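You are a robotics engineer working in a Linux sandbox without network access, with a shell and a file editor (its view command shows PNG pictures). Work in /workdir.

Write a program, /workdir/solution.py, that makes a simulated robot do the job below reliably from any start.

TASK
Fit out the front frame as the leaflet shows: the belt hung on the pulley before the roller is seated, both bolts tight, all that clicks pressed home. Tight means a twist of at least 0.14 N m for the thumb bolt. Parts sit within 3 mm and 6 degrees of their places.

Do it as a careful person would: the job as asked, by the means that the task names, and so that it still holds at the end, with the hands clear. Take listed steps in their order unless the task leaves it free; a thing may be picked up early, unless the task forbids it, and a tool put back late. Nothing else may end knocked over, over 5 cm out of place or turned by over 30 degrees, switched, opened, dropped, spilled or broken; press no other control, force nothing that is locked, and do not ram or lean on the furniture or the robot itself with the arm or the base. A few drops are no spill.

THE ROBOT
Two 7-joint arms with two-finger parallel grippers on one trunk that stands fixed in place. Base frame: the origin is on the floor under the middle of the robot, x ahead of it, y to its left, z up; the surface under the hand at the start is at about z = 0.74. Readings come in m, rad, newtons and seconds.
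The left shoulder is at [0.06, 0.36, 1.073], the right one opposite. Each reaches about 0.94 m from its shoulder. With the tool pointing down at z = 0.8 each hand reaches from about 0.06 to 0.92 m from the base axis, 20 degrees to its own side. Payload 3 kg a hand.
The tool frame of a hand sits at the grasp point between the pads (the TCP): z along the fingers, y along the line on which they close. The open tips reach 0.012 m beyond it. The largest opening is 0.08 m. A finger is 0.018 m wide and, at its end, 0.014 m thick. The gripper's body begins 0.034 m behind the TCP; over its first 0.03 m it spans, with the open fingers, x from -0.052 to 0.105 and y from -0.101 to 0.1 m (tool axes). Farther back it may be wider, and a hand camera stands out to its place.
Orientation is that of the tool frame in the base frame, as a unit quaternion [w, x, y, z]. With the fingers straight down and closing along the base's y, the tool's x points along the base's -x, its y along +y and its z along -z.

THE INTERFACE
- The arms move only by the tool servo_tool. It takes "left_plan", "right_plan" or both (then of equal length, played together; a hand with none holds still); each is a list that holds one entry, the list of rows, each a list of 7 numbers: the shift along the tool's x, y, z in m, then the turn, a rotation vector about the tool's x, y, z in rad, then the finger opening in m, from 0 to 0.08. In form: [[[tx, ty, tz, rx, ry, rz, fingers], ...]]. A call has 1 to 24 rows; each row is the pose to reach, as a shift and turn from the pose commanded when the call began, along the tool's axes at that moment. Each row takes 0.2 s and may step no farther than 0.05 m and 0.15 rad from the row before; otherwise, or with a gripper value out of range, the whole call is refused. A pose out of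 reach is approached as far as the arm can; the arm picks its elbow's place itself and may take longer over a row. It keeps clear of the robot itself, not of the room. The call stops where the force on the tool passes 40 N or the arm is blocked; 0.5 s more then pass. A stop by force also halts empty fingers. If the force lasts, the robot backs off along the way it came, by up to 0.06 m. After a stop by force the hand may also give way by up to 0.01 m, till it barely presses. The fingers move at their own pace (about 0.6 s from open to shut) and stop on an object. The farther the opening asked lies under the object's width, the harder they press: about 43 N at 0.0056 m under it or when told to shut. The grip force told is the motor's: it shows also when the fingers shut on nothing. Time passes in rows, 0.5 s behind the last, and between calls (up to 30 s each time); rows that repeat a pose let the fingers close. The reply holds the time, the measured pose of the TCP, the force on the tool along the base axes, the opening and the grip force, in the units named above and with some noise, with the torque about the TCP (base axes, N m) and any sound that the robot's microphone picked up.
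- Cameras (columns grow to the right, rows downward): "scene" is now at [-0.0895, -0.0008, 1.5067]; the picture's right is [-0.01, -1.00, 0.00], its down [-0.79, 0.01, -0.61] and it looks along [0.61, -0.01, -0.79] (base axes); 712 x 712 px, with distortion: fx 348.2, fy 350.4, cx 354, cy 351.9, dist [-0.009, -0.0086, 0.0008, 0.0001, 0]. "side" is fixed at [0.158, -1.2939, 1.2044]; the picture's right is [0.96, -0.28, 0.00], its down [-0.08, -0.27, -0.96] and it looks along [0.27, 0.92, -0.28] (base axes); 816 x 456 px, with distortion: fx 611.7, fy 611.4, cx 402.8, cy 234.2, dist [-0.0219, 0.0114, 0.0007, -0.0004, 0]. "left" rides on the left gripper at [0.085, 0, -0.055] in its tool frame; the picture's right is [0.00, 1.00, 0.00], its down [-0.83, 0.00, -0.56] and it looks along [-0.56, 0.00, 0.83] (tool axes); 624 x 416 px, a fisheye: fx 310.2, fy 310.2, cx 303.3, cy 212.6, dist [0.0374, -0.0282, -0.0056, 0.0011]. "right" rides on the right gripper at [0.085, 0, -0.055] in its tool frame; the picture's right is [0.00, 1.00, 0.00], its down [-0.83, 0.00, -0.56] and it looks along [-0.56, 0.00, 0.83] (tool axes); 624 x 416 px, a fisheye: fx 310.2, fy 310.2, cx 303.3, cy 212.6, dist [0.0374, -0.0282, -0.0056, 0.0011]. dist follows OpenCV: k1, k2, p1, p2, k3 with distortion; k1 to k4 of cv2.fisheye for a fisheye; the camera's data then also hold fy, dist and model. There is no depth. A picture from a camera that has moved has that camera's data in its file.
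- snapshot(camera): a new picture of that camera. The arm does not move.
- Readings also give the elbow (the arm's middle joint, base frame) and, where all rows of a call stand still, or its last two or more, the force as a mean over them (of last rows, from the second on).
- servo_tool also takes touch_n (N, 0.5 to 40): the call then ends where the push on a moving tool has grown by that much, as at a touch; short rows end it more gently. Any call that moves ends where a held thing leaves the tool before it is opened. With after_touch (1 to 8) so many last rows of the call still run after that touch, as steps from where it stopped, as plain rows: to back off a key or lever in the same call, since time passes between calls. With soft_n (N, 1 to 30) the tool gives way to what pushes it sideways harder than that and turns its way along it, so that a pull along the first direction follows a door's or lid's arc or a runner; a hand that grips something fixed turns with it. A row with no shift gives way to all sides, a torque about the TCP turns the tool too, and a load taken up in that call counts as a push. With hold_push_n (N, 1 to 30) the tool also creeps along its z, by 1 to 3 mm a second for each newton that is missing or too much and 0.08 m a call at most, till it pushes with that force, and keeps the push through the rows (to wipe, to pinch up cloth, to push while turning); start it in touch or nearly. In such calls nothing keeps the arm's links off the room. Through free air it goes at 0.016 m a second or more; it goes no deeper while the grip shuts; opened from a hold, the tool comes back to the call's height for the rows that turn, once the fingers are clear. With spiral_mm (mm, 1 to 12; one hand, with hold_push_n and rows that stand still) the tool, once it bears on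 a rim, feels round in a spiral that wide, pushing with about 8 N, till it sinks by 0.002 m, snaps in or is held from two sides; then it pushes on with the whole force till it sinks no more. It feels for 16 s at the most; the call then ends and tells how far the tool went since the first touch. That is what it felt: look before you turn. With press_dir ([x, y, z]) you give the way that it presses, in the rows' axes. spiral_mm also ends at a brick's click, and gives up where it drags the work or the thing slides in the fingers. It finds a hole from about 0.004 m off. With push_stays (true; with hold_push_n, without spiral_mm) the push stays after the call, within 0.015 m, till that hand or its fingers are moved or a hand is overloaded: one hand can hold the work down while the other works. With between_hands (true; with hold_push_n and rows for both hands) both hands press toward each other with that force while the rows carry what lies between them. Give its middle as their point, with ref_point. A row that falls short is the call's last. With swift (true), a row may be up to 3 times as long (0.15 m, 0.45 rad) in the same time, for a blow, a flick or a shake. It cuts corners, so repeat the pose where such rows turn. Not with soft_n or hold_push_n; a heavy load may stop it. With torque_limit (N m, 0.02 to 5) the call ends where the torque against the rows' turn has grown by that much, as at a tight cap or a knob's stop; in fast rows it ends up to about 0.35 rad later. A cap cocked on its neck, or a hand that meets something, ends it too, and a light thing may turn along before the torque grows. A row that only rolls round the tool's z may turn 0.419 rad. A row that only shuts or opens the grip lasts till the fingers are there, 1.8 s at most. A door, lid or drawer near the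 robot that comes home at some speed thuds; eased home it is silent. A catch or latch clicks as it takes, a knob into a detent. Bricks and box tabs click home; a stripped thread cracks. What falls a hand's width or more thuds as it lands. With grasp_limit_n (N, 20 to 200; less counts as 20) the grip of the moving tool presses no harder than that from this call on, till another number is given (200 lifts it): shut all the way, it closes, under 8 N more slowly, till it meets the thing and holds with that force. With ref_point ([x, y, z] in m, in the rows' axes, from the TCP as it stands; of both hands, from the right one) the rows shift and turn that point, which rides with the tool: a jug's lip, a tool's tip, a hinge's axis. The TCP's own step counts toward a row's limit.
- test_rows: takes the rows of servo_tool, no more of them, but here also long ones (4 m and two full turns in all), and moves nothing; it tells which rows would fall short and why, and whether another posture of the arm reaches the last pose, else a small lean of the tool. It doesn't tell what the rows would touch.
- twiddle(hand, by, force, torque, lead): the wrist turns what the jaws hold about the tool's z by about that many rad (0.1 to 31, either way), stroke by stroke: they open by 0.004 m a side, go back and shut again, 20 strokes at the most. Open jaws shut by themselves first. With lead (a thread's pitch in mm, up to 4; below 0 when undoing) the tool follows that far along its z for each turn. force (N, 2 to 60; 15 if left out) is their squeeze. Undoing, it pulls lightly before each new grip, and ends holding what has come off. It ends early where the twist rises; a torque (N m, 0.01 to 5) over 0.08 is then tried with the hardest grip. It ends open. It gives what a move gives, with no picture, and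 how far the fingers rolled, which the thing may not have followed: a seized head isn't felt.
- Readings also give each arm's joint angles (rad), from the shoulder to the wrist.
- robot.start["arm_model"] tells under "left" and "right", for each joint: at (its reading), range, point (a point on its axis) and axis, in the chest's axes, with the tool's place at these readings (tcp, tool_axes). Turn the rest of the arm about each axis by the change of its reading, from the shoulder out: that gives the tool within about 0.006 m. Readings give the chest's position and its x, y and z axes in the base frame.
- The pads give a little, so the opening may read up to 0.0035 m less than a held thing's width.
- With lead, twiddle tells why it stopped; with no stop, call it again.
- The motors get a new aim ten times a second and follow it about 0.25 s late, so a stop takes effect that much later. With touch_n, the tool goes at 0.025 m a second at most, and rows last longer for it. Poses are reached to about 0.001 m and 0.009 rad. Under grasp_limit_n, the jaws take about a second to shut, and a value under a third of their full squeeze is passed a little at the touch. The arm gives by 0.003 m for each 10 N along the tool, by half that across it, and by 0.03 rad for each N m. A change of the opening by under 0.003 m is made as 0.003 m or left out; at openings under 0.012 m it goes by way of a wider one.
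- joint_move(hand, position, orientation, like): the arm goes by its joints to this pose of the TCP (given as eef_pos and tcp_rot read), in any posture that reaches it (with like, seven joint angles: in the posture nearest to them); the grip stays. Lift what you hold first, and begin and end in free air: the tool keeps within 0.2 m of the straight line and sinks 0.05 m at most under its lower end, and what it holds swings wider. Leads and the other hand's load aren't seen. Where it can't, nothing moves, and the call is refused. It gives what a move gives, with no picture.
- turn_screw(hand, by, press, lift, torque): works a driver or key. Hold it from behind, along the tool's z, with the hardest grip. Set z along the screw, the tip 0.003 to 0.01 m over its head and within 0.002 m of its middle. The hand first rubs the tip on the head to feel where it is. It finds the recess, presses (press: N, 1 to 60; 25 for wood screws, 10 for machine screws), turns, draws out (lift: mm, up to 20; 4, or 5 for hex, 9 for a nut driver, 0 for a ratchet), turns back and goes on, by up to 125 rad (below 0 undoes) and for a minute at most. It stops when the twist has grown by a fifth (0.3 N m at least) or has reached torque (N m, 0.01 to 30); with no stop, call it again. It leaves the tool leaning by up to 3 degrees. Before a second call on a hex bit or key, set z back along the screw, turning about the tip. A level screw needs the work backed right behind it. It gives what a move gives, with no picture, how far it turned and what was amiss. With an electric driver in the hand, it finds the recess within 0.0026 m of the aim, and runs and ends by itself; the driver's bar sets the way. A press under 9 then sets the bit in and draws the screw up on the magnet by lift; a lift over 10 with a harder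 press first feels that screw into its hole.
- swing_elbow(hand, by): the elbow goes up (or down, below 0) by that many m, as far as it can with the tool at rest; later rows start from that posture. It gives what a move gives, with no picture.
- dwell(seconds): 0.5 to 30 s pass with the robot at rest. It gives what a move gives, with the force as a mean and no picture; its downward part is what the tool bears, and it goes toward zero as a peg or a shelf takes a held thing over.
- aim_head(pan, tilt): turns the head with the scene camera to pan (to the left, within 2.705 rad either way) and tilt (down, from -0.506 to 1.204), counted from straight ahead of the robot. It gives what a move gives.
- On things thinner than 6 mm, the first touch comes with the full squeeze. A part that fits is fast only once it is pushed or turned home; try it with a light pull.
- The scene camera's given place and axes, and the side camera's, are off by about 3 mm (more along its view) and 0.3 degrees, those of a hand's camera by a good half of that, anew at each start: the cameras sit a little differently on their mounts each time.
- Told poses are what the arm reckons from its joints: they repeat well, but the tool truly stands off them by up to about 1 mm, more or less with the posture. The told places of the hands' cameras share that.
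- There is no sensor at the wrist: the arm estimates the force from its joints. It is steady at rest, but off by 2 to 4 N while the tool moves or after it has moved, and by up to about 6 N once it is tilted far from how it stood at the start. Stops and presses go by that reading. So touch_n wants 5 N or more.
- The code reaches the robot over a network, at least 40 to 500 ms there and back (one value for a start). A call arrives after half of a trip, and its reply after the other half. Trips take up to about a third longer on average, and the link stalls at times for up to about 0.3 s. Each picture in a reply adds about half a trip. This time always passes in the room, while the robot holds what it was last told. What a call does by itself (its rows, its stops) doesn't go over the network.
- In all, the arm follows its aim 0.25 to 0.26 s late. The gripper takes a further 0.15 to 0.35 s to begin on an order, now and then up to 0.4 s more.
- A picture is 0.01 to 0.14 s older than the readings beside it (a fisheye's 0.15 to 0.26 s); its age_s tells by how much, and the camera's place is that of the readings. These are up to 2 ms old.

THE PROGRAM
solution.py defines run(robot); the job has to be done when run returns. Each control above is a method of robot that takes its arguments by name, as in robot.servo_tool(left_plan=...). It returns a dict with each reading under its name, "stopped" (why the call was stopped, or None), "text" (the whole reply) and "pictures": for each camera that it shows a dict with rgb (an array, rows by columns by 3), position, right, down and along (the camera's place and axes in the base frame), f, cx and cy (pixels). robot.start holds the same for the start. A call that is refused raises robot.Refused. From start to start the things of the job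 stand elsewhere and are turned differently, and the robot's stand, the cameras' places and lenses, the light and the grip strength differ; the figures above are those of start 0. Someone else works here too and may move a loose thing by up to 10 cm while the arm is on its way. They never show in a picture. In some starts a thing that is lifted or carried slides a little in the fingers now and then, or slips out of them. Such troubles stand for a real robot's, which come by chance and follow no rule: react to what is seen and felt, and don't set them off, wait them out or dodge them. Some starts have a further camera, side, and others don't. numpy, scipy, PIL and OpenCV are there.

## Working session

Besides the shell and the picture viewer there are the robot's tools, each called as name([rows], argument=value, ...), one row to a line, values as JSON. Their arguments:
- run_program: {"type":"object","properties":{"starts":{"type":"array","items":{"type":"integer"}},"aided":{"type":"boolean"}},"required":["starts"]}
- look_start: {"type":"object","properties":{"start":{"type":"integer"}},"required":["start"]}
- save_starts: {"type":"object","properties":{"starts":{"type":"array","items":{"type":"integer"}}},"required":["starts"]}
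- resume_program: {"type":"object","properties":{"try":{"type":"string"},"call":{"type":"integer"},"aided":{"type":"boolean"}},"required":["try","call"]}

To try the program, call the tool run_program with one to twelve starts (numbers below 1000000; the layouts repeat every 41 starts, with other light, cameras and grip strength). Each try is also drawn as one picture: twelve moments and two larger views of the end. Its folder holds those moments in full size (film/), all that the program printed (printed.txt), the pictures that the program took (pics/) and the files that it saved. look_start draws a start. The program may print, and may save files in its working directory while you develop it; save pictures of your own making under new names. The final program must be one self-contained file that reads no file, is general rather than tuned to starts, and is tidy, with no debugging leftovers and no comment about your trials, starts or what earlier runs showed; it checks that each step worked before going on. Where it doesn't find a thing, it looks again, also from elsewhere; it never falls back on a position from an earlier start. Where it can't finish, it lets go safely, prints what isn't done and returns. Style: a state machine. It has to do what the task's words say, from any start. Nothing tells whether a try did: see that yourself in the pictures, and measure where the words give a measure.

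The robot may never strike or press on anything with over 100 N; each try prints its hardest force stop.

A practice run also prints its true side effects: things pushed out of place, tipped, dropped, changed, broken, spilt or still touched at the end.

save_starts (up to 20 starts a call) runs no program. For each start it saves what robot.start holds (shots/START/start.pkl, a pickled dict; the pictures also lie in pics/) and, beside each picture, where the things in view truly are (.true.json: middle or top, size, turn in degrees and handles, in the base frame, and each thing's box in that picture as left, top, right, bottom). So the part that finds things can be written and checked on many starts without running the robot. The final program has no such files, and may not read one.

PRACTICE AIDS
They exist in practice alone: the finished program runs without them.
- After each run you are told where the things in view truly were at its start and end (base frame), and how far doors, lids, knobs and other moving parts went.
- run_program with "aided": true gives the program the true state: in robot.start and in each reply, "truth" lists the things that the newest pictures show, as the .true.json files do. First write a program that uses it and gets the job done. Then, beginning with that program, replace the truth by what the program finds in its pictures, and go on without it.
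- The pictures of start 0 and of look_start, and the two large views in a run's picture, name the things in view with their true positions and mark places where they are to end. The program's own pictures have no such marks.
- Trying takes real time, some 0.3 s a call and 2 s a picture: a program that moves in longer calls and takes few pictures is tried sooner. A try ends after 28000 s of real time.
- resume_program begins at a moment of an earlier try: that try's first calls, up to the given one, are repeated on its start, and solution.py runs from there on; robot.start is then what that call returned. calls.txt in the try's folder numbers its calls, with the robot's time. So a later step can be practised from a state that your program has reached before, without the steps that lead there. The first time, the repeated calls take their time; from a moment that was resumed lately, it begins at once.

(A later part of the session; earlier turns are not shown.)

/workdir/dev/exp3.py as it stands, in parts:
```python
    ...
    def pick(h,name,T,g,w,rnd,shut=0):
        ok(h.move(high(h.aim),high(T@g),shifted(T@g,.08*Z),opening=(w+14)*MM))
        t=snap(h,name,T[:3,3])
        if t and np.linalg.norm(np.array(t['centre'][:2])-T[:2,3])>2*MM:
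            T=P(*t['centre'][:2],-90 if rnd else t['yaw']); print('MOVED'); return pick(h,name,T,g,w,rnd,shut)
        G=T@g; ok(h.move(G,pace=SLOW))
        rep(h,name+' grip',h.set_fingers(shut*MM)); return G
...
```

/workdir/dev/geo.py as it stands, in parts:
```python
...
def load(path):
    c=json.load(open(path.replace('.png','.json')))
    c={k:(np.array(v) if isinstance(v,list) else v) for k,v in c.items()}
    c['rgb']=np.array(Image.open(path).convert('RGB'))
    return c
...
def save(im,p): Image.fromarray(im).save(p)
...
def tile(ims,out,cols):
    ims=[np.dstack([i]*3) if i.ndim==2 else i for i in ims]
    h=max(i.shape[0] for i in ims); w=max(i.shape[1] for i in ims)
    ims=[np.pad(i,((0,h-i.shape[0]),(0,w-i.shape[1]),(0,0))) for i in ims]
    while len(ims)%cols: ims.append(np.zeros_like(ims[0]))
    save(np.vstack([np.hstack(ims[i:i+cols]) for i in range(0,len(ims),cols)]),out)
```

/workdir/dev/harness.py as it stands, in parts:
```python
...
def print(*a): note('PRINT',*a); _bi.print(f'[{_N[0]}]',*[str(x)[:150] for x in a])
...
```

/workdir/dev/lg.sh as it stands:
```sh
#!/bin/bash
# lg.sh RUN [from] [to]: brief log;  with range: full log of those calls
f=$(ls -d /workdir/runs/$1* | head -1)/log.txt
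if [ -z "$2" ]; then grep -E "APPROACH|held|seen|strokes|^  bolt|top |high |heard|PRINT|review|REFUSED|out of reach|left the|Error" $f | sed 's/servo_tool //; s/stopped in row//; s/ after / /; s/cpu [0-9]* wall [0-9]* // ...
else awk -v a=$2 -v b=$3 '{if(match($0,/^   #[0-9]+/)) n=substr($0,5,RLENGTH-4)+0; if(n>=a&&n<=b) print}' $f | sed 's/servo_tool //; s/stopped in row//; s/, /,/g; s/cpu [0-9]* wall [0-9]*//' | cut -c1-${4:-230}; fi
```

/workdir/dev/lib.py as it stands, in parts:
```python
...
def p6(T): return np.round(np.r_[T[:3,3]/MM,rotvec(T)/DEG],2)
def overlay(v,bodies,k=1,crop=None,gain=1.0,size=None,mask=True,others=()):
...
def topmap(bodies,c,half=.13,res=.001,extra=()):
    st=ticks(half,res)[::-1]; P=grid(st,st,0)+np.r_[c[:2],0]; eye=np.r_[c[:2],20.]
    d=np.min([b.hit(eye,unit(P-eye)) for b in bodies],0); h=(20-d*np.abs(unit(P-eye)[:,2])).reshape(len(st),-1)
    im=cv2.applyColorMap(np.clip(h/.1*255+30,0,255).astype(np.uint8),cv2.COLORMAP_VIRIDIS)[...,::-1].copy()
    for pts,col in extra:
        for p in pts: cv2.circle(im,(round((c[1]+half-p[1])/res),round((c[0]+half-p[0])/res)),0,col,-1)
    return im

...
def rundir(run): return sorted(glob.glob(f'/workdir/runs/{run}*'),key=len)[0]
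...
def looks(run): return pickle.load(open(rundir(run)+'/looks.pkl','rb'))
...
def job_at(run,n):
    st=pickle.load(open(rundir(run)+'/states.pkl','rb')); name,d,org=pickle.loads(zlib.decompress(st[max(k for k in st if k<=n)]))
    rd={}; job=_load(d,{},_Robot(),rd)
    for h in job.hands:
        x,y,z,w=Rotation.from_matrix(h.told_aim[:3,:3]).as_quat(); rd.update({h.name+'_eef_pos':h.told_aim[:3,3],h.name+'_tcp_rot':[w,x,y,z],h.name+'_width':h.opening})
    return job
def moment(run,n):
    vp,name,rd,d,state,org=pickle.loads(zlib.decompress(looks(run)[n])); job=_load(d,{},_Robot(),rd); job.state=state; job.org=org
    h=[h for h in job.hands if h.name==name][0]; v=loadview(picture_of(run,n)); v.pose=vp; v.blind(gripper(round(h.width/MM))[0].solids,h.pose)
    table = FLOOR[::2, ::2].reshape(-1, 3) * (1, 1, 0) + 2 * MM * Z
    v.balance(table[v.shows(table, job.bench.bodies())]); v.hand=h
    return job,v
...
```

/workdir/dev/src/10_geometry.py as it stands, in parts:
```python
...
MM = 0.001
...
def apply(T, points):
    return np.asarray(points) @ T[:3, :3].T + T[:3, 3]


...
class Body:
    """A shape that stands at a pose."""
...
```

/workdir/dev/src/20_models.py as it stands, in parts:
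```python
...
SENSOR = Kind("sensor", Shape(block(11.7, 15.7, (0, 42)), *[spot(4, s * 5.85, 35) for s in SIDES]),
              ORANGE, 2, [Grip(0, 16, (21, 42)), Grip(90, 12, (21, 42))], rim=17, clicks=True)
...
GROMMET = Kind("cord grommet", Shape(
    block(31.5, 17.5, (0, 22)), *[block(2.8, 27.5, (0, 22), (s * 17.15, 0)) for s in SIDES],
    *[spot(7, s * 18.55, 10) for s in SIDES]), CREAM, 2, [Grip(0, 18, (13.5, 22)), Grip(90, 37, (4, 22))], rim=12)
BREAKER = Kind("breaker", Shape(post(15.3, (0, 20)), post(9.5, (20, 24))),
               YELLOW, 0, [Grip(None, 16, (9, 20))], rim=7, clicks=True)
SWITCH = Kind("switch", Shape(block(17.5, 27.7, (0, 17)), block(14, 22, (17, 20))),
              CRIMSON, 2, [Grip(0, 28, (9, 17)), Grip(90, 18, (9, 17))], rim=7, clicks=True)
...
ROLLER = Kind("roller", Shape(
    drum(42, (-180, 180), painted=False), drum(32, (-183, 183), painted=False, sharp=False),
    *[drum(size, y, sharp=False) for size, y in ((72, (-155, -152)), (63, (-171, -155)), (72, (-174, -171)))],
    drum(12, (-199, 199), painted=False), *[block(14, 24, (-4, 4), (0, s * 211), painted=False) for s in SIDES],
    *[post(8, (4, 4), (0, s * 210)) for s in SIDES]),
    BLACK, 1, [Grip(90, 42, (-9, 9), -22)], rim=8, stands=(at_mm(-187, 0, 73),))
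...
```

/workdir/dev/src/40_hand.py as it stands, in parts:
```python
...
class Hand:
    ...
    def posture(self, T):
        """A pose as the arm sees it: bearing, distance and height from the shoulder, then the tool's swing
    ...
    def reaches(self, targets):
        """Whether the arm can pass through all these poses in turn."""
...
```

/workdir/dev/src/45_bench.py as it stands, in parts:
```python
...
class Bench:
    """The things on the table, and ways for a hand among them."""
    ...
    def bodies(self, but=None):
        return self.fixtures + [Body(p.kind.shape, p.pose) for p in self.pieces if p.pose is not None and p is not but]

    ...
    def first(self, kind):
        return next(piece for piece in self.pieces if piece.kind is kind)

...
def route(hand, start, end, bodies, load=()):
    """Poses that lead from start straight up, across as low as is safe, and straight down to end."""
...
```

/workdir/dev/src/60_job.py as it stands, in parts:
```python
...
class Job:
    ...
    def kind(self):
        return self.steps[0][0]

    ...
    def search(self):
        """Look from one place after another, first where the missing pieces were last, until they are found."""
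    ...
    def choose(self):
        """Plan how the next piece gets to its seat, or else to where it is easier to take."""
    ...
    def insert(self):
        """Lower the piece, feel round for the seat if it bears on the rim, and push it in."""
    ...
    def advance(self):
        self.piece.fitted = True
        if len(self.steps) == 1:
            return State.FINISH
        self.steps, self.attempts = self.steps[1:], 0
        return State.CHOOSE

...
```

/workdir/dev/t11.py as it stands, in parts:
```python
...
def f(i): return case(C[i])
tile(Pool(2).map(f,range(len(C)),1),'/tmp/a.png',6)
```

```bash
cd /workdir/dev; cat > /tmp/a.py <<'EOF'
import sys; sys.path.insert(0,'/workdir/dev')
from lib import *
st=pickle.load(open('/workdir/shots/8/start.pkl','rb'))
for k,v in st['arm_model']['left'].items(): print(k,np.round(np.array(v),3).tolist())
print({k:v for k,v in st['arm_model'].items() if k not in('left','right')})
print(np.round(st['arm_model']['right']['range'],2).tolist())
for n,b in looks('018_start8').items():
    vp,name,rd,d,state,org=pickle.loads(zlib.decompress(b))
    if 180<n<345 or n<30: print(n,name,state,np.array(rd[name+'_joint angles']),np.array(rd[name+'_eef_pos']))
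EOF
python /tmp/a.py; grep -E "^ *(216|319) " ../runs/018_start8/calls.txt | cut -c1-600;  ./lg.sh 018_start8 216 216 400
```

```text
at [0.209, -0.082, 0.084, 2.141, 0.009, 1.084, 0.289]
range [[-2.862, 2.862], [-1.728, 1.728], [-2.862, 2.862], [0.105, 3.037], [-2.862, 2.862], [-0.576, 3.124], [-3.648, 2.077]]
point [[0.06, 0.36, 0.0], [0.06, 0.36, 0.0], [0.035, 0.365, 0.315], [0.113, 0.342, 0.322], [0.475, 0.233, 0.214], [0.475, 0.233, 0.214], [0.559, 0.208, 0.107]]
axis [[0.0, 0.0, -1.0], [0.208, 0.978, 0.0], [0.08, -0.017, -0.997], [0.289, 0.957, 0.007], [-0.846, 0.252, 0.469], [0.285, 0.958, -0.001], [0.002, 0.0, 1.0]]
216 590.6 s test_rows
319 845.6 s servo_tool
   #216 test_rows left rows=6 left hand would fall short: row 4,5,6 (row 4: joint 2,7 at its end (1 is at the shoulder); short by 0.035 m and 1.693 rad; another posture of the arm reaches the last pose)
PRINT wheel,approach: it is out of reach
== RECOVER wheel after #216 try 1 Traceback (most recent call last):
    return bound(*args, **kwds)
numpy._core._exceptions._UFuncOutputCastingError: Cannot cast ufunc 'multiply' output from dtype('float64') to dtype('bool') with casting rule 'same_kind'

During handling of the above exception, another exception occurred:

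Traceback (most recent call last):
  File "/tmp/a.py", line 4, in <module>
    for k,v in st['arm_model']['left'].items(): print(k,np.round(np.array(v),3).tolist())
                                                        ~~~~~~~~^^^^^^^^^^^^^^^
numpy._core._exceptions._UFuncOutputCastingError: Cannot cast ufunc 'multiply' output from dtype('float64') to dtype('bool') with casting rule 'same_kind'
```

```bash
cd /workdir/dev; sed -i "s/^for k,v in st\['arm_model'\]\['left'\].*/print({k:v for k,v in st['arm_model']['left'].items() if k not in('at','range','point','axis')})/" /tmp/a.py; python /tmp/a.py
```

```text
{'slides': [False, False, False, False, False, False, False], 'tcp': [0.5591, 0.208, 0.0071], 'tool_axes': [[-1.0, -0.0004, 0.0022], [-0.0004, 1.0, -0.0003], [-0.0021, -0.0003, -1.0]]}
{}
[[-2.86, 2.86], [-1.73, 1.73], [-2.86, 2.86], [0.1, 3.04], [-2.86, 2.86], [-0.58, 3.12], [-3.65, 2.08]]
6 right SEARCH [0.26 0.13 0.24 2.35 0.2  1.06 0.37] [ 0.42 -0.13  0.9 ]
10 left SEARCH [ 0.24  0.21  0.05  2.25 -0.56  0.9  -0.87] [0.56 0.27 0.91]
14 right SEARCH [ 0.    0.09 -0.04  2.35 -0.    0.71 -1.61] [ 0.57 -0.38  0.93]
18 left SEARCH [0.21 0.04 0.12 2.45 0.16 1.07 0.24] [0.42 0.21 0.9 ]
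23 right SEARCH [ 0.09  0.16  0.13  2.25 -0.03  0.73 -2.9 ] [ 0.58 -0.24  0.93]
26 right SEARCH [ 0.69  0.59  0.02  1.75 -0.6   0.53 -1.96] [0.62 0.1  0.9 ]
29 right APPROACH [ 1.19  0.99  0.09  1.18 -0.09  0.98 -0.54] [0.3  0.36 0.82]
182 left APPROACH [0.2  0.36 0.5  2.3  0.09 0.78 0.69] [0.4  0.02 0.84]
187 left CARRY [ 0.27  0.81  0.38  1.46 -0.09  1.21  0.62] [ 0.6  -0.01  0.85]
195 left INSPECT [ 0.27  0.78  0.38  1.45 -0.07  1.25  0.61] [ 0.6  -0.01  0.88]
202 left APPROACH [-0.21 -0.06  0.48  2.97  0.11  0.23 -1.25] [0.37 0.29 0.83]
207 left CARRY [-0.23  0.59  0.68  2.02 -0.57  0.72 -2.32] [0.6  0.11 0.85]
215 left INSPECT [-0.26  0.53  0.73  2.03 -0.52  0.76 -2.35] [0.6  0.11 0.88]
221 left SEARCH [-0.72 -0.09  0.69  2.54  0.09  0.68 -2.46] [0.51 0.38 0.94]
224 left SEARCH [-0.58 -0.54  1.16  2.85  0.15  0.76 -1.23] [0.37 0.27 0.91]
227 left SEARCH [-0.66 -0.25  1.32  2.78 -0.4   0.09 -2.05] [0.42 0.1  0.91]
230 left APPROACH [-0.5  -0.07  0.43  2.79  0.07  0.42 -3.22] [0.44 0.39 0.87]
235 left CARRY [-0.32  0.33  0.55  2.4  -0.36  0.49 -2.62] [0.54 0.23 0.84]
241 left INSPECT [-0.38  0.24  0.62  2.4  -0.25  0.56 -2.7 ] [0.54 0.23 0.87]
250 right APPROACH [ 0.   -0.06 -0.17  2.78 -0.02  0.43 -0.16] [ 0.44 -0.42  0.87]
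255 right CARRY [ 0.21  0.26  0.    2.43 -0.    0.46  0.22] [ 0.54 -0.26  0.84]
261 right INSPECT [ 0.21  0.17  0.    2.42 -0.01  0.55  0.22] [ 0.55 -0.26  0.88]
268 right APPROACH [-0.04  0.07  0.09  2.8  -0.04  0.27 -1.19] [ 0.44 -0.34  0.83]
276 right SEARCH [-0.18 -0.29  0.06  2.79  0.03  0.65 -0.93] [ 0.43 -0.4   0.94]
279 right SEARCH [-0.01  0.28  0.24  2.13  0.03  1.17  0.22] [ 0.52 -0.24  0.9 ]
282 right APPROACH [-0.19  0.04  0.25  2.81 -0.03  0.28 -1.31] [ 0.43 -0.34  0.83]
287 right CARRY [-0.11  0.27  0.3   2.43 -0.18  0.47 -1.23] [ 0.54 -0.26  0.84]
294 right INSPECT [-0.13  0.22  0.32  2.43 -0.15  0.51 -1.25] [ 0.54 -0.26  0.86]
298 left APPROACH [-0.36  0.19  0.43  2.57  0.83  0.63  0.74] [0.47 0.28 0.84]
304 left CARRY [-0.04  0.39  0.45  2.21 -0.8   0.98 -0.58] [0.54 0.23 0.85]
311 left INSPECT [-0.04  0.35  0.45  2.22 -0.77  1.   -0.62] [0.54 0.23 0.86]
315 right APPROACH [-0.24  0.11  0.29  2.75 -1.04  0.93 -0.33] [ 0.37 -0.43  0.83]
333 right APPROACH [-1.01  0.27  0.83  2.49 -0.43  0.5  -1.13] [ 0.52 -0.42  0.85]
338 right CARRY [-0.98 -0.1   1.36  2.72  0.22  0.45 -1.65] [ 0.44 -0.23  0.87]
344 right CARRY [-0.94 -0.08  1.31  2.72  0.15  0.46 -1.6 ] [ 0.44 -0.23  0.87]
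```

```bash
cd /workdir/dev; cat > /tmp/a.py <<'EOF'
import sys; sys.path.insert(0,'/workdir/dev')
from lib import *
class R:
    Refused=KeyError
    def test_rows(s,**k): print(np.array(list(k.values())[0][0])); return {'text':''}
for run,n in (('018_start8',215),('018_start8',498),('018_start14',288)):
    job=job_at(run,n); print(job.kind.name)
    for p in job.bench.missing: p.sought=True
    if job.kind.name not in('wheel','cushion','hood'): job.advance()
    job.attempts=0; job.choose(); h=job.hand; h.robot=R()
    r=route(h,h.aim,job.transfer.pick.way[-1],job.bench.bodies()); print(h.posture(h.aim),h.posture(r[-1]))
    h.reaches([*r,job.transfer.pick.way[0]])
EOF
python /tmp/a.py
```

```text
switch
[-0.44  0.6  -0.19  0.01 -0.01  0.   -2.7 ] [ 0.08  0.38 -0.2  -0.    0.    0.   -0.04]
[[-0.   -0.    0.   -0.   -0.    0.    0.08]
 [-0.03 -0.12  0.    0.   -0.   -1.06  0.08]
 [-0.09 -0.21  0.01  0.01 -0.01 -2.12  0.08]
 [-0.16 -0.29  0.01 -0.03  0.    3.1   0.08]
 [-0.16 -0.29  0.01 -0.03  0.    3.1   0.08]
 [-0.16 -0.29  0.08 -0.03  0.    3.1   0.08]]
bumper
[-0.31  0.57 -0.19 -0.   -0.    0.   -2.04] [-0.16  0.5  -0.24 -0.52  0.05  0.    1.47]
[[ 0.   -0.    0.    0.    0.    0.    0.  ]
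 [ 0.01 -0.03  0.02  0.04 -0.18 -1.22  0.  ]
 [ 0.02 -0.07  0.04  0.31 -0.33 -2.41  0.  ]
 [ 0.03 -0.1   0.06 -0.68  0.18  2.54  0.  ]
 [ 0.03 -0.1   0.06 -0.68  0.18  2.54  0.  ]
 [ 0.03 -0.1   0.13 -0.68  0.18  2.54  0.  ]]
hood
[ 0.27  0.44 -0.14  0.    0.   -0.    2.87] [ 0.12  0.39 -0.24  0.35  0.   -0.   -1.57]
[[ 0.    0.    0.   -0.    0.   -0.    0.08]
 [-0.01  0.02  0.03  0.06 -0.07  1.15  0.08]
 [-0.02  0.04  0.05  0.05 -0.21  2.29  0.08]
 [-0.03  0.06  0.08  0.11  0.36 -2.82  0.08]
 [-0.04  0.07  0.1   0.29  0.26 -1.67  0.08]
 [-0.04  0.07  0.1   0.29  0.26 -1.67  0.08]
 [-0.04  0.07  0.17  0.29  0.26 -1.67  0.08]]
```

```bash
cd /workdir/dev; cat > /tmp/a.py <<'EOF'
import sys,re; sys.path.insert(0,'/workdir/dev')
from lib import *
ims=[]
for s in (7,8,9,14):
    run=f'018_start{s}'; kind=None
    for l in open(rundir(run)+'/log.txt'):
        if l.startswith('=='): kind=l[3:l.index(' after')]
        if 'left the tool' in l and l.startswith('   #') and 'RECOVER' not in kind:
            n=int(l.split()[0][1:]); p=np.array(eval(re.search(r'p=(\[.*?\])',l)[1]))*MM
            m=min(k for k in looks(run) if k>n); job,v=moment(run,m)
            print(s,n,kind,p/MM,m,[ (np.round((np.array(t['centre'])-job.org)/MM).tolist(),t['tilt']) for t in job.readings['truth'] if t['name'].split()[-1]==kind.split()[-1]])
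            im=overlay(v,[],1.2,p*(1,1,0),1.2,(400,330),mask=False); cv2.putText(im,f'{s} {kind}',(3,15),0,.5,(255,255,0),1); ims.append(im)
tile(ims,'/tmp/a.png',3)
EOF
python /tmp/a.py
```

```text
7 123 CARRY sensor [-133.3 -286.4  133.3] 130 []
7 269 GRASP wheel [ -59.5 -405.1   84.7] 273 [([-60.0, 405.0, 29.0], 0), ([-95.0, -455.0, 14.0], 90)]
7 277 CARRY hood [ -39.2 -333.8   69.7] 282 [([-45.0, 281.0, 14.0], 0), ([-57.0, -342.0, 14.0], 0)]
7 334 CARRY belt [-151.5 -373.    56.3] 339 [([-167.0, -325.0, 4.0], 0)]
8 271 GRASP hood [ -63.2 -324.3   45. ] 276 [([-29.0, 289.0, 14.0], 0), ([-70.0, -321.0, 14.0], 0)]
8 407 CARRY thumb bolt [-18.7 273.1 123.1] 412 [([-44.0, 338.0, 9.0], 70)]
9 101 GRASP motor pad [ 179.8 -287.4   19.8] 106 [([228.0, 393.0, 9.0], 0), ([179.0, -286.0, 9.0], 0)]
9 114 GRASP motor pad [ 179.7 -286.4   19.3] 117 [([228.0, 393.0, 9.0], 0), ([179.0, -286.0, 9.0], 0)]
9 119 GRASP motor pad [ 178.8 -286.4   19.5] 124 [([228.0, 393.0, 9.0], 0), ([178.0, -287.0, 9.0], 0)]
9 132 GRASP motor pad [ 177.9 -286.8   19.3] 138 [([228.0, 393.0, 9.0], 0), ([-2.0, -625.0, 341.0], 0)]
9 157 CARRY breaker [-220.4 -286.5  106. ] 164 []
9 273 CARRY wheel [ 24.8 280.4 123. ] 279 [([21.0, 282.0, 14.0], 90), ([-60.0, -405.0, 29.0], 0)]
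14 97 GRASP motor pad [  86.1 -420.7   20.5] 102 [([149.0, 414.0, 9.0], 0), ([85.0, -421.0, 9.0], 0)]
14 110 GRASP motor pad [  84.8 -421.8   19.9] 113 [([149.0, 414.0, 9.0], 0), ([85.0, -421.0, 9.0], 0)]
14 115 GRASP motor pad [  84.6 -420.7   19.5] 120 [([149.0, 414.0, 9.0], 0), ([85.0, -421.0, 9.0], 0)]
14 298 CARRY hood [-29.5 300.1 107.4] 303 [([-16.0, 387.0, 19.0], 167), ([-55.0, -299.0, 14.0], 0)]
```

View /tmp/a.png

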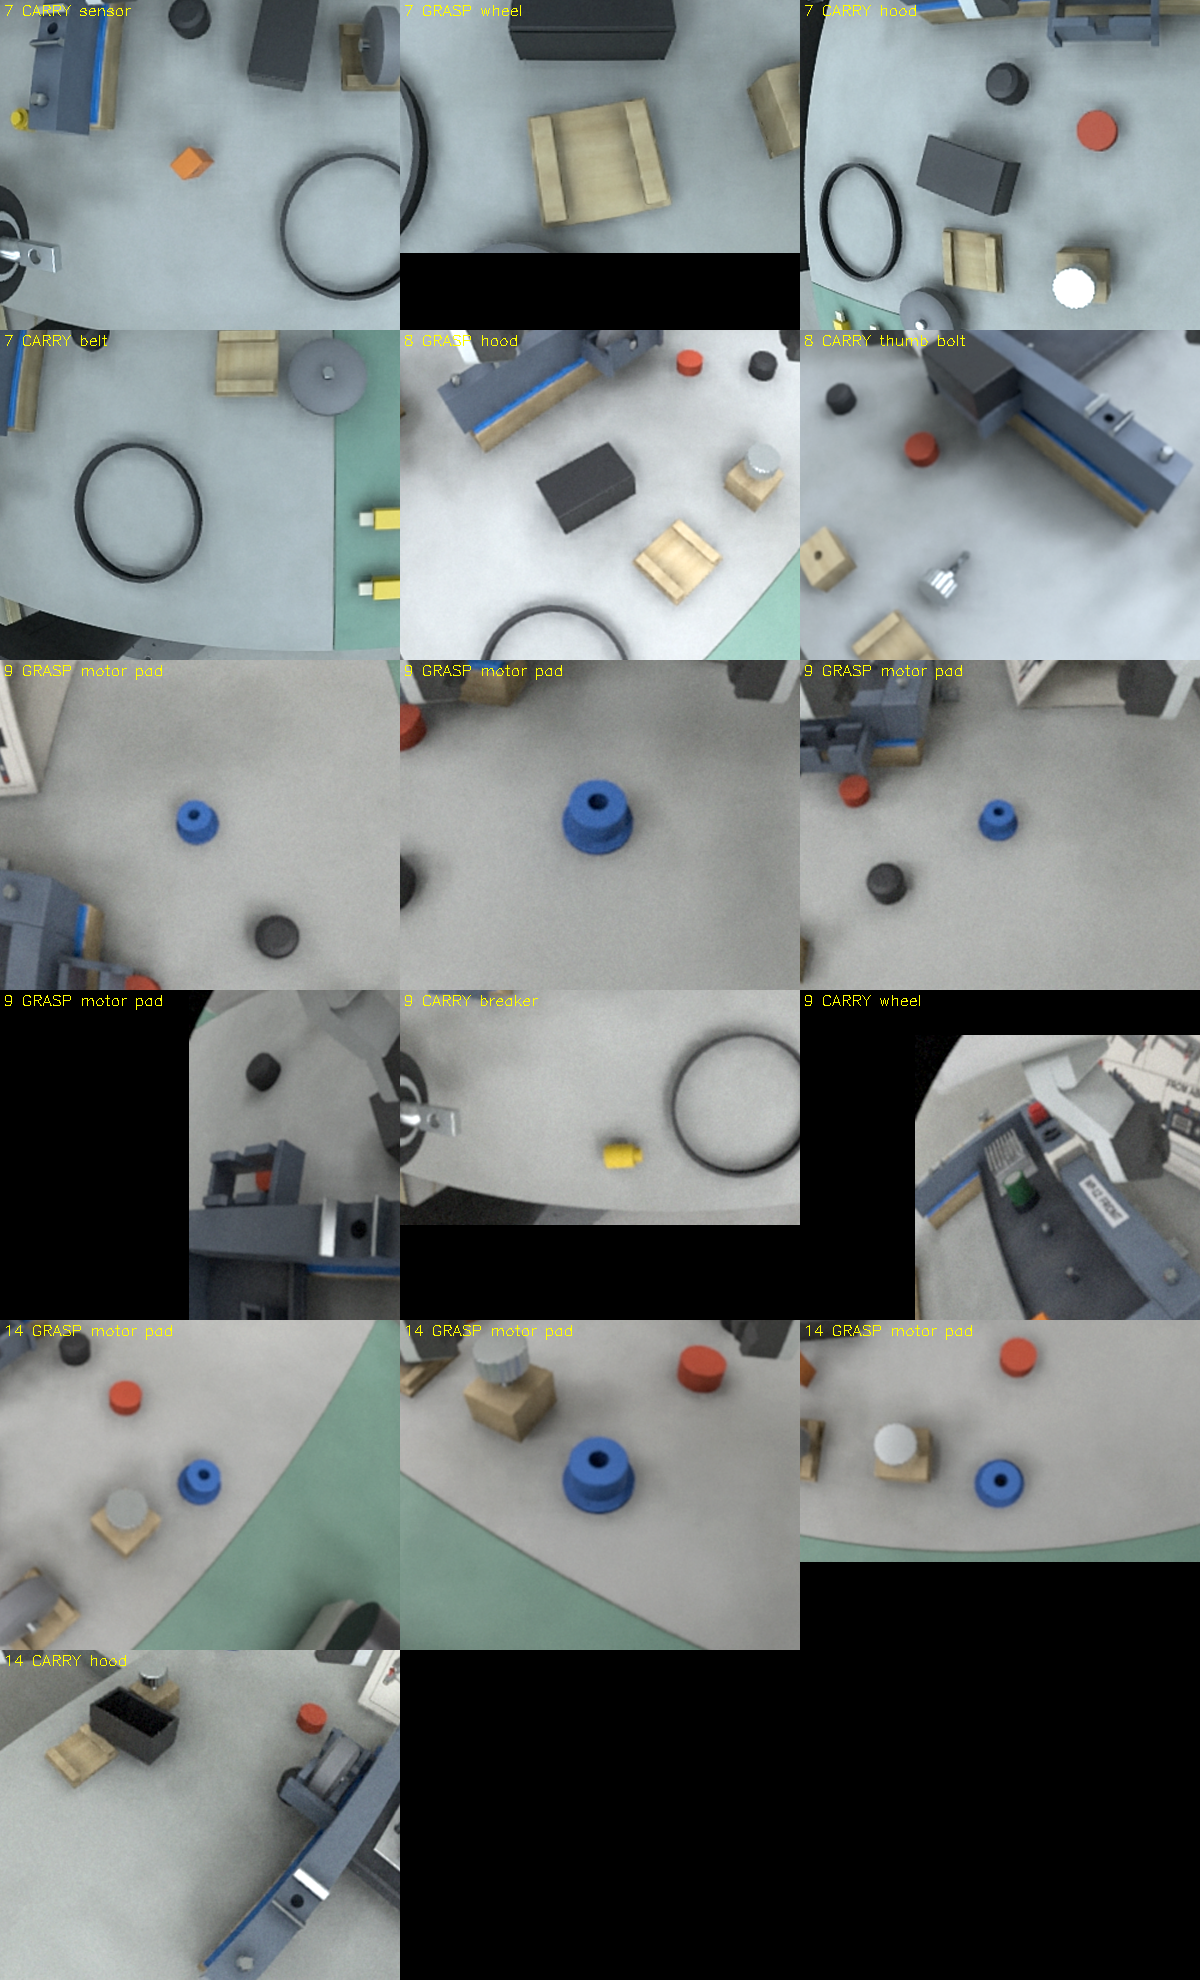

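```bash
cd /workdir/dev; f() { ./lg.sh $1 $2 $3 ${4:-150} | grep -v -E "TRUE|PRINT|registered|^=="; echo; }; f 018_start9 101 103; f 018_start9 114 116;  f 018_start9 132 134; f 018_start14 97 98; f 018_start5 91 91; for s in 3 5 6 7 8 10 11 12 13 16; do grep -A2 -E "GRASP (motor pad|bumper|cushion)" ../runs/018_start$s/log.txt | grep -E "GRASP|rows=6" | sed -E 's/== GRASP (motor )?(...).*/\2/; s/.*(w=[0-9.]+ g=[0-9]+)(.{0,9}).*/\1\2/' | tr '\n' ' '; echo; done; grep -h "left the tool" ../runs/018_start{7,8,9,14}/log.txt | grep "^   #" | cut -c1-110
```

```text
   #101 right rows=6 t=309 p=[179.8,-287.4,19.8] F=[1,1,1] w=30.7 g=0  5 (right hand): the held thing left the tool; the commanded pose is now the mea
   #102 right rows=5 t=311 p=[179.8,-287.3,19.9] F=[1,2,1] w=30.7 g=0 
   #103 right rows=16 t=315 p=[179.5,-287.1,139.7] F=[-1,1,-2] w=30.7 g=0 

   #114 right rows=6 t=339 p=[179.7,-286.4,19.3] F=[2,1,2] w=21.5 g=3  6 (right hand): the held thing left the tool; the commanded pose is now the mea
   #115 test_rows right rows=4 every row is in reach
   #116 right rows=10 t=343 p=[179.5,-286.9,89.3] F=[0,0,1] w=80.0 g=0 

   #132 right rows=6 t=382 p=[177.9,-286.8,19.3] F=[-1,1,2] w=19.9 g=22  4 (right hand): the held thing left the tool; the commanded pose is now the m
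   #133 right rows=24 t=388 p=[29.1,-597.6,325.3] F=[0,-2,1] w=22.1 g=4 
   #134 right rows=7 t=390 p=[0.5,-625.7,351.8] F=[0,0,0] w=22.1 g=4 

   #97 right rows=6 t=269 p=[86.1,-420.7,20.5] F=[1,1,0] w=19.4 g=25  5 (right hand): the held thing left the tool; the commanded pose is now the meas
   #98 right rows=5 t=271 p=[86.1,-420.7,20.5] F=[1,1,0] w=30.4 g=0 

   #91 right rows=6 t=245 p=[103.6,-348.4,19.3] F=[-1,0,-1] w=19.6 g=31  5 (right hand): the held thing left the tool; the commanded pose is now the m

pad w=21.4 g=7  pad w=22.1 g=6  pad w=19.0 g=35 stopped  pad w=19.0 g=34 stopped  bum w=27.5 g=18  cus w=38.1 g=0  bum w=27.2 g=13  cus w=24.8 g=13  
pad w=19.6 g=31 stopped  pad w=21.9 g=4  pad w=21.8 g=4  bum w=27.3 g=10  cus w=25.1 g=9  bum w=27.6 g=11  cus w=24.8 g=8  
pad w=22.1 g=4  pad w=22.2 g=3  bum w=27.4 g=9  bum w=27.4 g=9  cus w=25.1 g=7  bum w=27.6 g=9  cus w=25.0 g=6  
pad w=22.1 g=4  pad w=22.0 g=5  bum w=27.5 g=11  cus w=25.0 g=9  bum w=27.4 g=11  cus w=24.9 g=10  
pad w=21.9 g=4  pad w=22.2 g=3  bum w=27.3 g=8  bum w=27.3 g=10  cus w=24.9 g=10  
pad w=22.0 g=4  pad w=22.2 g=4  bum w=27.5 g=14  cus w=24.9 g=10  bum w=27.3 g=14  
pad w=22.1 g=4  pad w=22.1 g=3  bum w=27.6 g=8  cus w=25.2 g=6  bum w=27.6 g=9  cus w=38.2 g=0  
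pad w=22.0 g=5  pad w=22.2 g=4  bum w=27.4 g=8  cus w=25.0 g=7  bum w=27.8 g=8  cus w=25.0 g=6  
pad w=21.8 g=5  pad w=22.0 g=4  bum w=27.4 g=10  cus w=25.0 g=10  bum w=27.5 g=13  cus w=25.0 g=9  
pad w=22.1 g=3  pad w=22.1 g=4  bum w=27.4 g=10  cus w=24.8 g=10  bum w=27.7 g=10  cus w=24.8 g=9  
   #123 servo_tool left rows=20 t=376 p=[-133.3, -286.4, 133.3] F=[0, 0, -2] w=0.0 g=35 stopped in row 4 (left
   #269 servo_tool right rows=6 t=761 p=[-59.5, -405.1, 84.7] F=[-2, 0, 2] w=0.0 g=33 stopped in row 6 (right 
   #277 servo_tool right rows=13 t=780 p=[-39.2, -333.8, 69.7] F=[-3, 1, -2] w=12.1 g=0 stopped in row 4 (righ
   #334 servo_tool right rows=24 t=919 p=[-151.5, -373.0, 56.3] F=[-2, -1, 2] w=0.0 g=33 stopped in row 10 (ri
   #33 servo_tool right rows=16 t=103 p=[-201.5, 378.1, 63.5] F=[1, -1, -2] w=51.0 g=0 stopped in row 6 (right
   #271 servo_tool right rows=6 t=720 p=[-63.2, -324.3, 45.0] F=[0, -1, -2] w=52.2 g=0 stopped in row 6 (right
   #407 servo_tool left rows=18 t=1143 p=[-18.7, 273.1, 123.1] F=[0, 2, 0] w=0.0 g=25 stopped in row 11 (left 
   #101 servo_tool right rows=6 t=309 p=[179.8, -287.4, 19.8] F=[1, 1, 1] w=30.7 g=0 stopped in row 5 (right h
   #114 servo_tool right rows=6 t=339 p=[179.7, -286.4, 19.3] F=[2, 1, 2] w=21.5 g=3 stopped in row 6 (right h
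   #119 servo_tool right rows=6 t=351 p=[178.8, -286.4, 19.5] F=[1, 1, 1] w=19.8 g=22 stopped in row 5 (right 
   #132 servo_tool right rows=6 t=382 p=[177.9, -286.8, 19.3] F=[-1, 1, 2] w=19.9 g=22 stopped in row 4 (right
   #157 servo_tool left rows=24 t=452 p=[-220.4, -286.5, 106.0] F=[0, -1, -1] w=0.0 g=20 stopped in row 4 (lef
   #273 servo_tool left rows=17 t=764 p=[24.8, 280.4, 123.0] F=[0, -1, 2] w=0.0 g=21 stopped in row 11 (left h
   #97 servo_tool right rows=6 t=269 p=[86.1, -420.7, 20.5] F=[1, 1, 0] w=19.4 g=25 stopped in row 5 (right ha
   #110 servo_tool right rows=6 t=295 p=[84.8, -421.8, 19.9] F=[1, -1, 0] w=19.4 g=25 stopped in row 4 (right 
   #115 servo_tool right rows=6 t=305 p=[84.6, -420.7, 19.5] F=[0, 0, 0] w=21.5 g=29 stopped in row 5 (right h
   #298 servo_tool left rows=24 t=750 p=[-29.5, 300.1, 107.4] F=[0, 0, -1] w=52.2 g=0 stopped in row 6 (left h
```

```bash
cd /workdir/dev; cat > /tmp/a.py <<'EOF'
import sys,re; sys.path.insert(0,'/workdir/dev')
from lib import *
from t10 import *
ex=[]
for run in ['017_start1','017_start2']+[f'018_start{s}' for s in (3,5,6,7,8,9,10,11,12,13,14,16)]:
    n=[int(l.split('#')[1].split()[0]) for l in open(rundir(run)+'/log.txt') if l.startswith('== CHOOSE')][0]
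    job=job_at(run,n); line=run[4:]+f' n={n} '
    for k,c in ((SENSOR,(255,140,0)),(BREAKER,(255,255,0)),(SWITCH,(255,0,0)),(GROMMET,(255,255,255))):
        p=job.bench.first(k)
        if p.pose is not None: ex.append((apply(p.pose,k.shape.skin),c)); line+=f'{k.name[-7:]} {np.round(p6(p.pose)[[0,1,5]]).astype(int).tolist()} '
    print(line,'missing',[p.kind.name for p in job.bench.missing],np.round(p6(job.bench.fixtures[-1].pose)[[0,1,5]]))
b=Bench(); im=topmap(b.bodies()+[Body(ROLLER.shape,ROLLER.stands[0])],np.array([-.1,0,0]),.42,.001,ex)[180:640]
save(im,'/tmp/a.png')
EOF
python /tmp/a.py
```

```text
start1 n=20 sensor [-151, -265, 33] breaker [-188, -271, 0] switch [-222, 255, 71] grommet [-150, 265, 123]  missing [] [196. 122.  -9.]
start2 n=25 sensor [-78, -147, 40] breaker [-171, -246, 0] switch [-160, 196, 115] grommet [-130, 302, 95]  missing [] [ 182. -156.    9.]
start3 n=23 sensor [-124, -163, -4] breaker [-240, -274, 0] switch [-157, 188, 71] grommet [-153, 282, 102]  missing [] [190.  25.  -6.]
start5 n=23 sensor [-138, -256, 0] breaker [-180, -292, 0] switch [-217, 250, 98] grommet [-145, 230, 56]  missing [] [190.  -5.  -3.]
start6 n=29 sensor [-152, -255, 169] breaker [-194, -259, 0] switch [-163, 184, 95] grommet [-104, 300, 67]  missing [] [218.  60.  -3.]
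start7 n=30 sensor [-134, -286, 44] breaker [-107, -152, 0] switch [-214, 172, 99] grommet [-166, 213, 79]  missing [] [178.  10.  -4.]
start8 n=26 sensor [-163, -285, 28] breaker [-215, -302, 0] switch [-130, 299, 99] grommet [-155, 225, 73]  missing [] [175.  26.   6.]
start9 n=29 sensor [-140, -248, -3] breaker [-221, -285, 0] switch [-219, 281, 54] grommet [-117, 277, 75]  missing [] [184.  66.   6.]
start10 n=26 sensor [-209, -271, -5] breaker [-180, -312, 0] switch [-154, 205, 46] grommet [-136, 264, 76]  missing [] [174.  40.  -0.]
start11 n=29 sensor [-186, -261, 36] breaker [-90, -161, 0] switch [-224, 220, 64] grommet [-97, 270, 63]  missing [] [165. 106.   1.]
start12 n=23 sensor [-22, -341, 29] breaker [-109, -149, 0] switch [-219, 200, 55] grommet [-155, 217, 109]  missing [] [168.  47.   3.]
start13 n=23 sensor [-63, -336, 30] breaker [-187, -256, 0] switch [-192, 274, 61] grommet [-202, 201, 82]  missing [] [190.  60.  -6.]
start14 n=24 sensor [-58, -350, 160] breaker [-237, -291, 0] switch [-232, 299, 74] grommet [-137, 273, 73]  missing [] [196.  66.   2.]
start16 n=27 sensor [-126, -156, 167] breaker [-178, -255, 0] switch [-130, 266, 77] grommet [-93, 339, 94]  missing [] [191. -78.   1.]
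```

View /tmp/a.png

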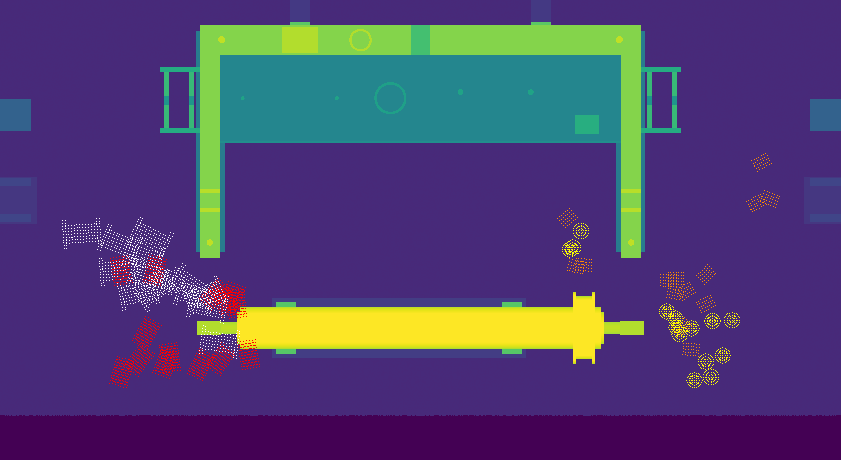

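```bash
cd /workdir/dev; cat > stats.py <<'EOF'
import sys,glob,re,collections,numpy as np
D=collections.defaultdict(list)
for f in sorted(glob.glob(f'/workdir/runs/{sys.argv[1]}*/log.txt')):
    s=f.split('start')[1].split('/')[0]; k=0
    for l in open(f):
        if l.startswith('=='): st=l.split()[1]; kind=l[:l.index(' after')].split()[-1]; n=l.split('#')[1].split()[0]; k=0
        elif l.startswith('  seen'):
            v=eval(l[7:l.index(']')+1]); sc,sh=map(float,l.split()[-2:]); D[st,kind].append((sc,sh,np.hypot(*v[:2]),f'{s}#{n}'))
        elif l.startswith(('  high','  top')): k+=1; D[l.split()[0]+str(k),kind].append((float(l.split()[1]),f'{s}#{n}'))
for key in sorted(D):
    v=sorted(D[key])
    if key[0] not in sys.argv[2:]: continue
    if key[0].isupper(): print(*key,len(v),'med %.2f/%.2f'%tuple(np.median([x[:2] for x in v],0)),'low',*[f'{a}/{b}@{d}' for a,b,c,d in v[:4] if a<1],'| off',*[f'{c:.1f}@{d}' for a,b,c,d in sorted(v,key=lambda x:-x[2])[:3] if c>2])
    else: print(*key,*[f'{a:.1f}' for a,_ in v],v[-1][1])
EOF
python stats.py 018 APPROACH INSPECT high1 high2 top1 top2
```

```text
APPROACH belt 11 med 1.80/0.77 low | off
APPROACH bolt 25 med 1.58/0.86 low | off 2.2@13#743
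APPROACH breaker 9 med 1.59/1.00 low | off
APPROACH bumper 25 med 1.65/1.00 low 0.01/1.0@14#527 | off 10.1@6#429 7.2@14#527
APPROACH capacitor 12 med 1.66/1.00 low | off
APPROACH cushion 22 med 1.88/1.00 low | off
APPROACH grommet 11 med 1.64/1.00 low | off
APPROACH hood 27 med 1.83/1.00 low 0.51/0.26@11#233 0.9/1.0@7#300 | off 10.7@11#233 3.1@14#309 2.0@12#218
APPROACH module 19 med 1.47/1.00 low 0.26/1.0@3#45 | off 10.0@3#45 3.6@14#24 3.0@9#51
APPROACH pad 32 med 1.67/1.00 low 0.01/1.0@8#85 | off 8.1@8#85
APPROACH roller 9 med 1.46/1.00 low | off 2.7@12#390
APPROACH sensor 11 med 1.68/1.00 low | off
APPROACH switch 6 med 1.50/1.00 low | off
APPROACH wheel 22 med 1.03/1.00 low 0.67/1.0@12#179 0.75/1.0@16#225 0.8/1.0@5#224 0.81/1.0@6#191 | off 2.1@14#265
INSPECT belt 7 med 1.74/0.74 low 0.28/0.65@12#267 | off 2.8@9#513 2.2@12#267
INSPECT bolt 22 med 1.79/0.82 low | off 4.5@12#517 4.0@5#413 2.2@7#439
INSPECT breaker 8 med 1.64/0.80 low | off
INSPECT bumper 24 med 1.37/1.00 low | off 3.9@12#609
INSPECT capacitor 12 med 1.55/0.80 low | off
INSPECT cushion 22 med 1.85/1.00 low | off 2.5@12#668
INSPECT grommet 8 med 1.75/0.91 low | off 4.3@8#166
INSPECT hood 21 med 1.54/1.00 low | off 3.0@12#233
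INSPECT module 15 med 1.34/0.99 low | off 2.7@9#43 2.5@5#38
INSPECT pad 20 med 1.62/1.00 low | off
INSPECT roller 9 med 1.91/1.00 low | off
INSPECT sensor 10 med 1.72/0.72 low | off
INSPECT switch 5 med 1.52/0.87 low | off
INSPECT wheel 17 med 0.66/0.76 low 0.48/0.72@10#213 0.53/0.75@14#229 0.6/0.76@16#189 0.61/0.76@5#218 | off 7.9@3#211 7.4@6#185 5.7@10#213
high1 bolt 5.0 5.0 5.2 5.3 5.4 5.5 5.6 5.7 5.7 5.8 5.8 5.9 5.9 6.0 6.0 6.0 6.5 6.7 12.1 12.2 12.8 19.8 21.1 16#405
high1 breaker 0.6 1.3 1.8 1.9 2.1 3.6 8.0 8.1 8#144
high1 bumper -0.4 -0.0 -0.0 0.2 0.5 1.0 1.1 1.1 1.8 4.2 4.9 5.3 5.3 6.1 6.2 6.9 7.5 7.5 7.5 7.7 7.9 7.9 8.1 12.6 6#437
high1 capacitor -1.5 -0.7 -0.4 -0.2 -0.1 0.0 0.5 0.6 0.6 0.7 1.2 11.2 9#82
high1 cushion -2.2 -1.8 0.5 0.7 0.8 1.0 1.3 1.3 1.4 1.5 1.5 1.6 2.0 2.1 2.1 2.2 6.6 6.7 7.0 13.9 14.7 5#568
high1 grommet -1.0 0.1 9.6 10.0 10.2 10.3 11.2 3#185
high1 hood 0.9 1.0 1.0 1.1 1.2 1.2 1.2 1.4 1.5 1.6 1.6 1.7 1.7 1.8 1.9 2.0 2.1 2.1 2.2 4.4 6.0 20.7 14#317
high1 module -0.5 -0.2 -0.1 -0.0 0.1 0.1 0.3 0.6 0.9 12.4 16#37
high1 pad -2.3 -1.9 -1.9 -1.8 -1.7 -1.5 -1.3 -1.1 -1.1 -0.6 -0.6 -0.4 -0.2 -0.0 0.7 6.2 6.7 8.4 8.5 8.5 16#80
high1 roller -0.7 -0.5 -0.4 -0.3 -0.0 0.1 0.3 0.7 2.0 3#291
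high1 sensor 1.1 1.2 1.3 1.5 1.5 1.7 15.8 15.9 16.3 16.9 12#118
high1 switch 1.4 1.9 2.2 5.8 7.0 8#207
high1 wheel 0.1 0.1 0.1 0.2 0.2 0.5 0.7 0.8 1.1 1.3 1.5 1.6 1.7 2.3 2.4 3.0 4.2 10#209
high2 bolt 4.3 4.6 5.4 5.7 16#405
high2 breaker -1.1 -0.8 -0.1 0.0 1.3 1.3 2.4 2.5 8#144
high2 bumper -6.6 -5.0 -4.6 -4.5 -3.1 -2.8 -2.8 -2.6 -2.6 -2.5 -2.2 -2.2 -1.9 -1.9 -1.8 -1.6 -1.3 -1.0 -0.9 -0.3 -0.0 0.1 0.3 4.6 13#924
high2 capacitor -2.1 -0.8 -0.4 -0.4 -0.4 -0.2 0.0 0.5 0.6 0.6 0.6 1.2 10#79
high2 cushion -7.2 -5.9 -3.2 -3.0 -3.0 -2.8 -2.7 -2.4 -2.0 -1.9 -1.7 -1.6 -0.7 -0.3 -0.2 0.1 0.1 0.3 0.8 1.0 1.6 7#590
high2 grommet -2.2 -2.0 -1.9 -1.3 -1.2 0.0 1.9 3#185
high2 hood -0.9 -0.5 -0.3 -0.2 -0.2 -0.2 -0.1 -0.0 0.0 0.2 0.3 0.3 0.4 0.4 0.4 0.6 0.6 0.8 0.8 1.2 4.1 12#206
high2 module -0.5 -0.2 -0.0 -0.0 -0.0 0.0 0.2 0.3 0.6 0.6 9#60
high2 pad -5.3 -5.2 -5.0 -4.8 -4.6 -4.0 -3.8 -3.6 -3.6 -3.5 -3.0 -2.9 -2.8 -2.7 -2.2 -2.1 -1.6 -0.1 -0.1 0.2 13#74
high2 sensor -0.1 -0.1 0.1 0.1 0.3 0.4 0.4 0.8 0.8 1.2 12#118
high2 switch -0.0 0.7 0.7 0.9 1.5 16#167
top1 breaker 2.8 16#130
top1 bumper 1.1 1.2 1.2 1.4 1.6 1.8 2.2 2.4 2.7 2.8 3.0 3.2 12.0 12.6 6#424
top1 capacitor -0.3 -0.1 -0.1 0.1 0.2 0.2 0.2 0.2 0.5 0.6 0.7 1.1 6#73
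top1 cushion 0.4 0.5 1.0 1.0 1.1 1.7 1.8 1.9 2.2 2.2 2.4 2.4 7#557
top1 grommet -2.0 -0.5 -0.4 0.1 0.3 0.6 0.8 16#151
top1 hood 1.7 5.6 12#213
top1 module -0.5 -0.5 -0.4 -0.3 -0.2 0.0 0.0 0.2 0.3 0.5 7#48
top1 pad -1.6 -1.4 -1.1 -1.1 -0.8 -0.8 -0.7 -0.6 -0.6 -0.5 -0.5 -0.4 -0.2 -0.2 0.2 0.2 0.3 0.3 0.4 0.5 3#133
top1 wheel -0.6 -0.5 -0.4 -0.4 -0.3 -0.2 -0.0 0.2 0.5 0.7 0.7 1.0 1.1 1.2 3#213
top2 breaker 1.6 16#130
top2 bumper -0.2 0.1 0.1 0.2 0.3 0.8 1.1 1.3 1.4 1.5 1.5 1.8 2.0 12.0 6#424
top2 capacitor -0.3 -0.2 -0.1 -0.0 0.2 0.2 0.2 0.2 0.5 0.6 0.7 1.3 6#73
top2 cushion -0.6 -0.4 -0.1 -0.1 -0.1 0.8 0.8 0.9 0.9 1.0 1.2 1.6 6#461
top2 grommet -1.9 -0.6 -0.5 -0.0 0.0 0.4 0.7 16#151
top2 hood 0.7 5.6 12#213
top2 module -0.5 -0.5 -0.4 -0.3 -0.2 0.0 0.0 0.1 0.3 0.5 7#48
top2 pad -2.2 -2.2 -1.8 -1.5 -1.5 -1.4 -1.4 -1.2 -1.2 -1.1 -1.1 -1.1 -1.0 -1.0 -0.8 -0.8 -0.6 -0.6 -0.4 -0.1 12#104
top2 wheel -0.7 -0.5 -0.4 -0.3 -0.2 -0.1 0.1 0.2 0.4 0.4 0.5 0.9 1.0 1.0 3#213
```

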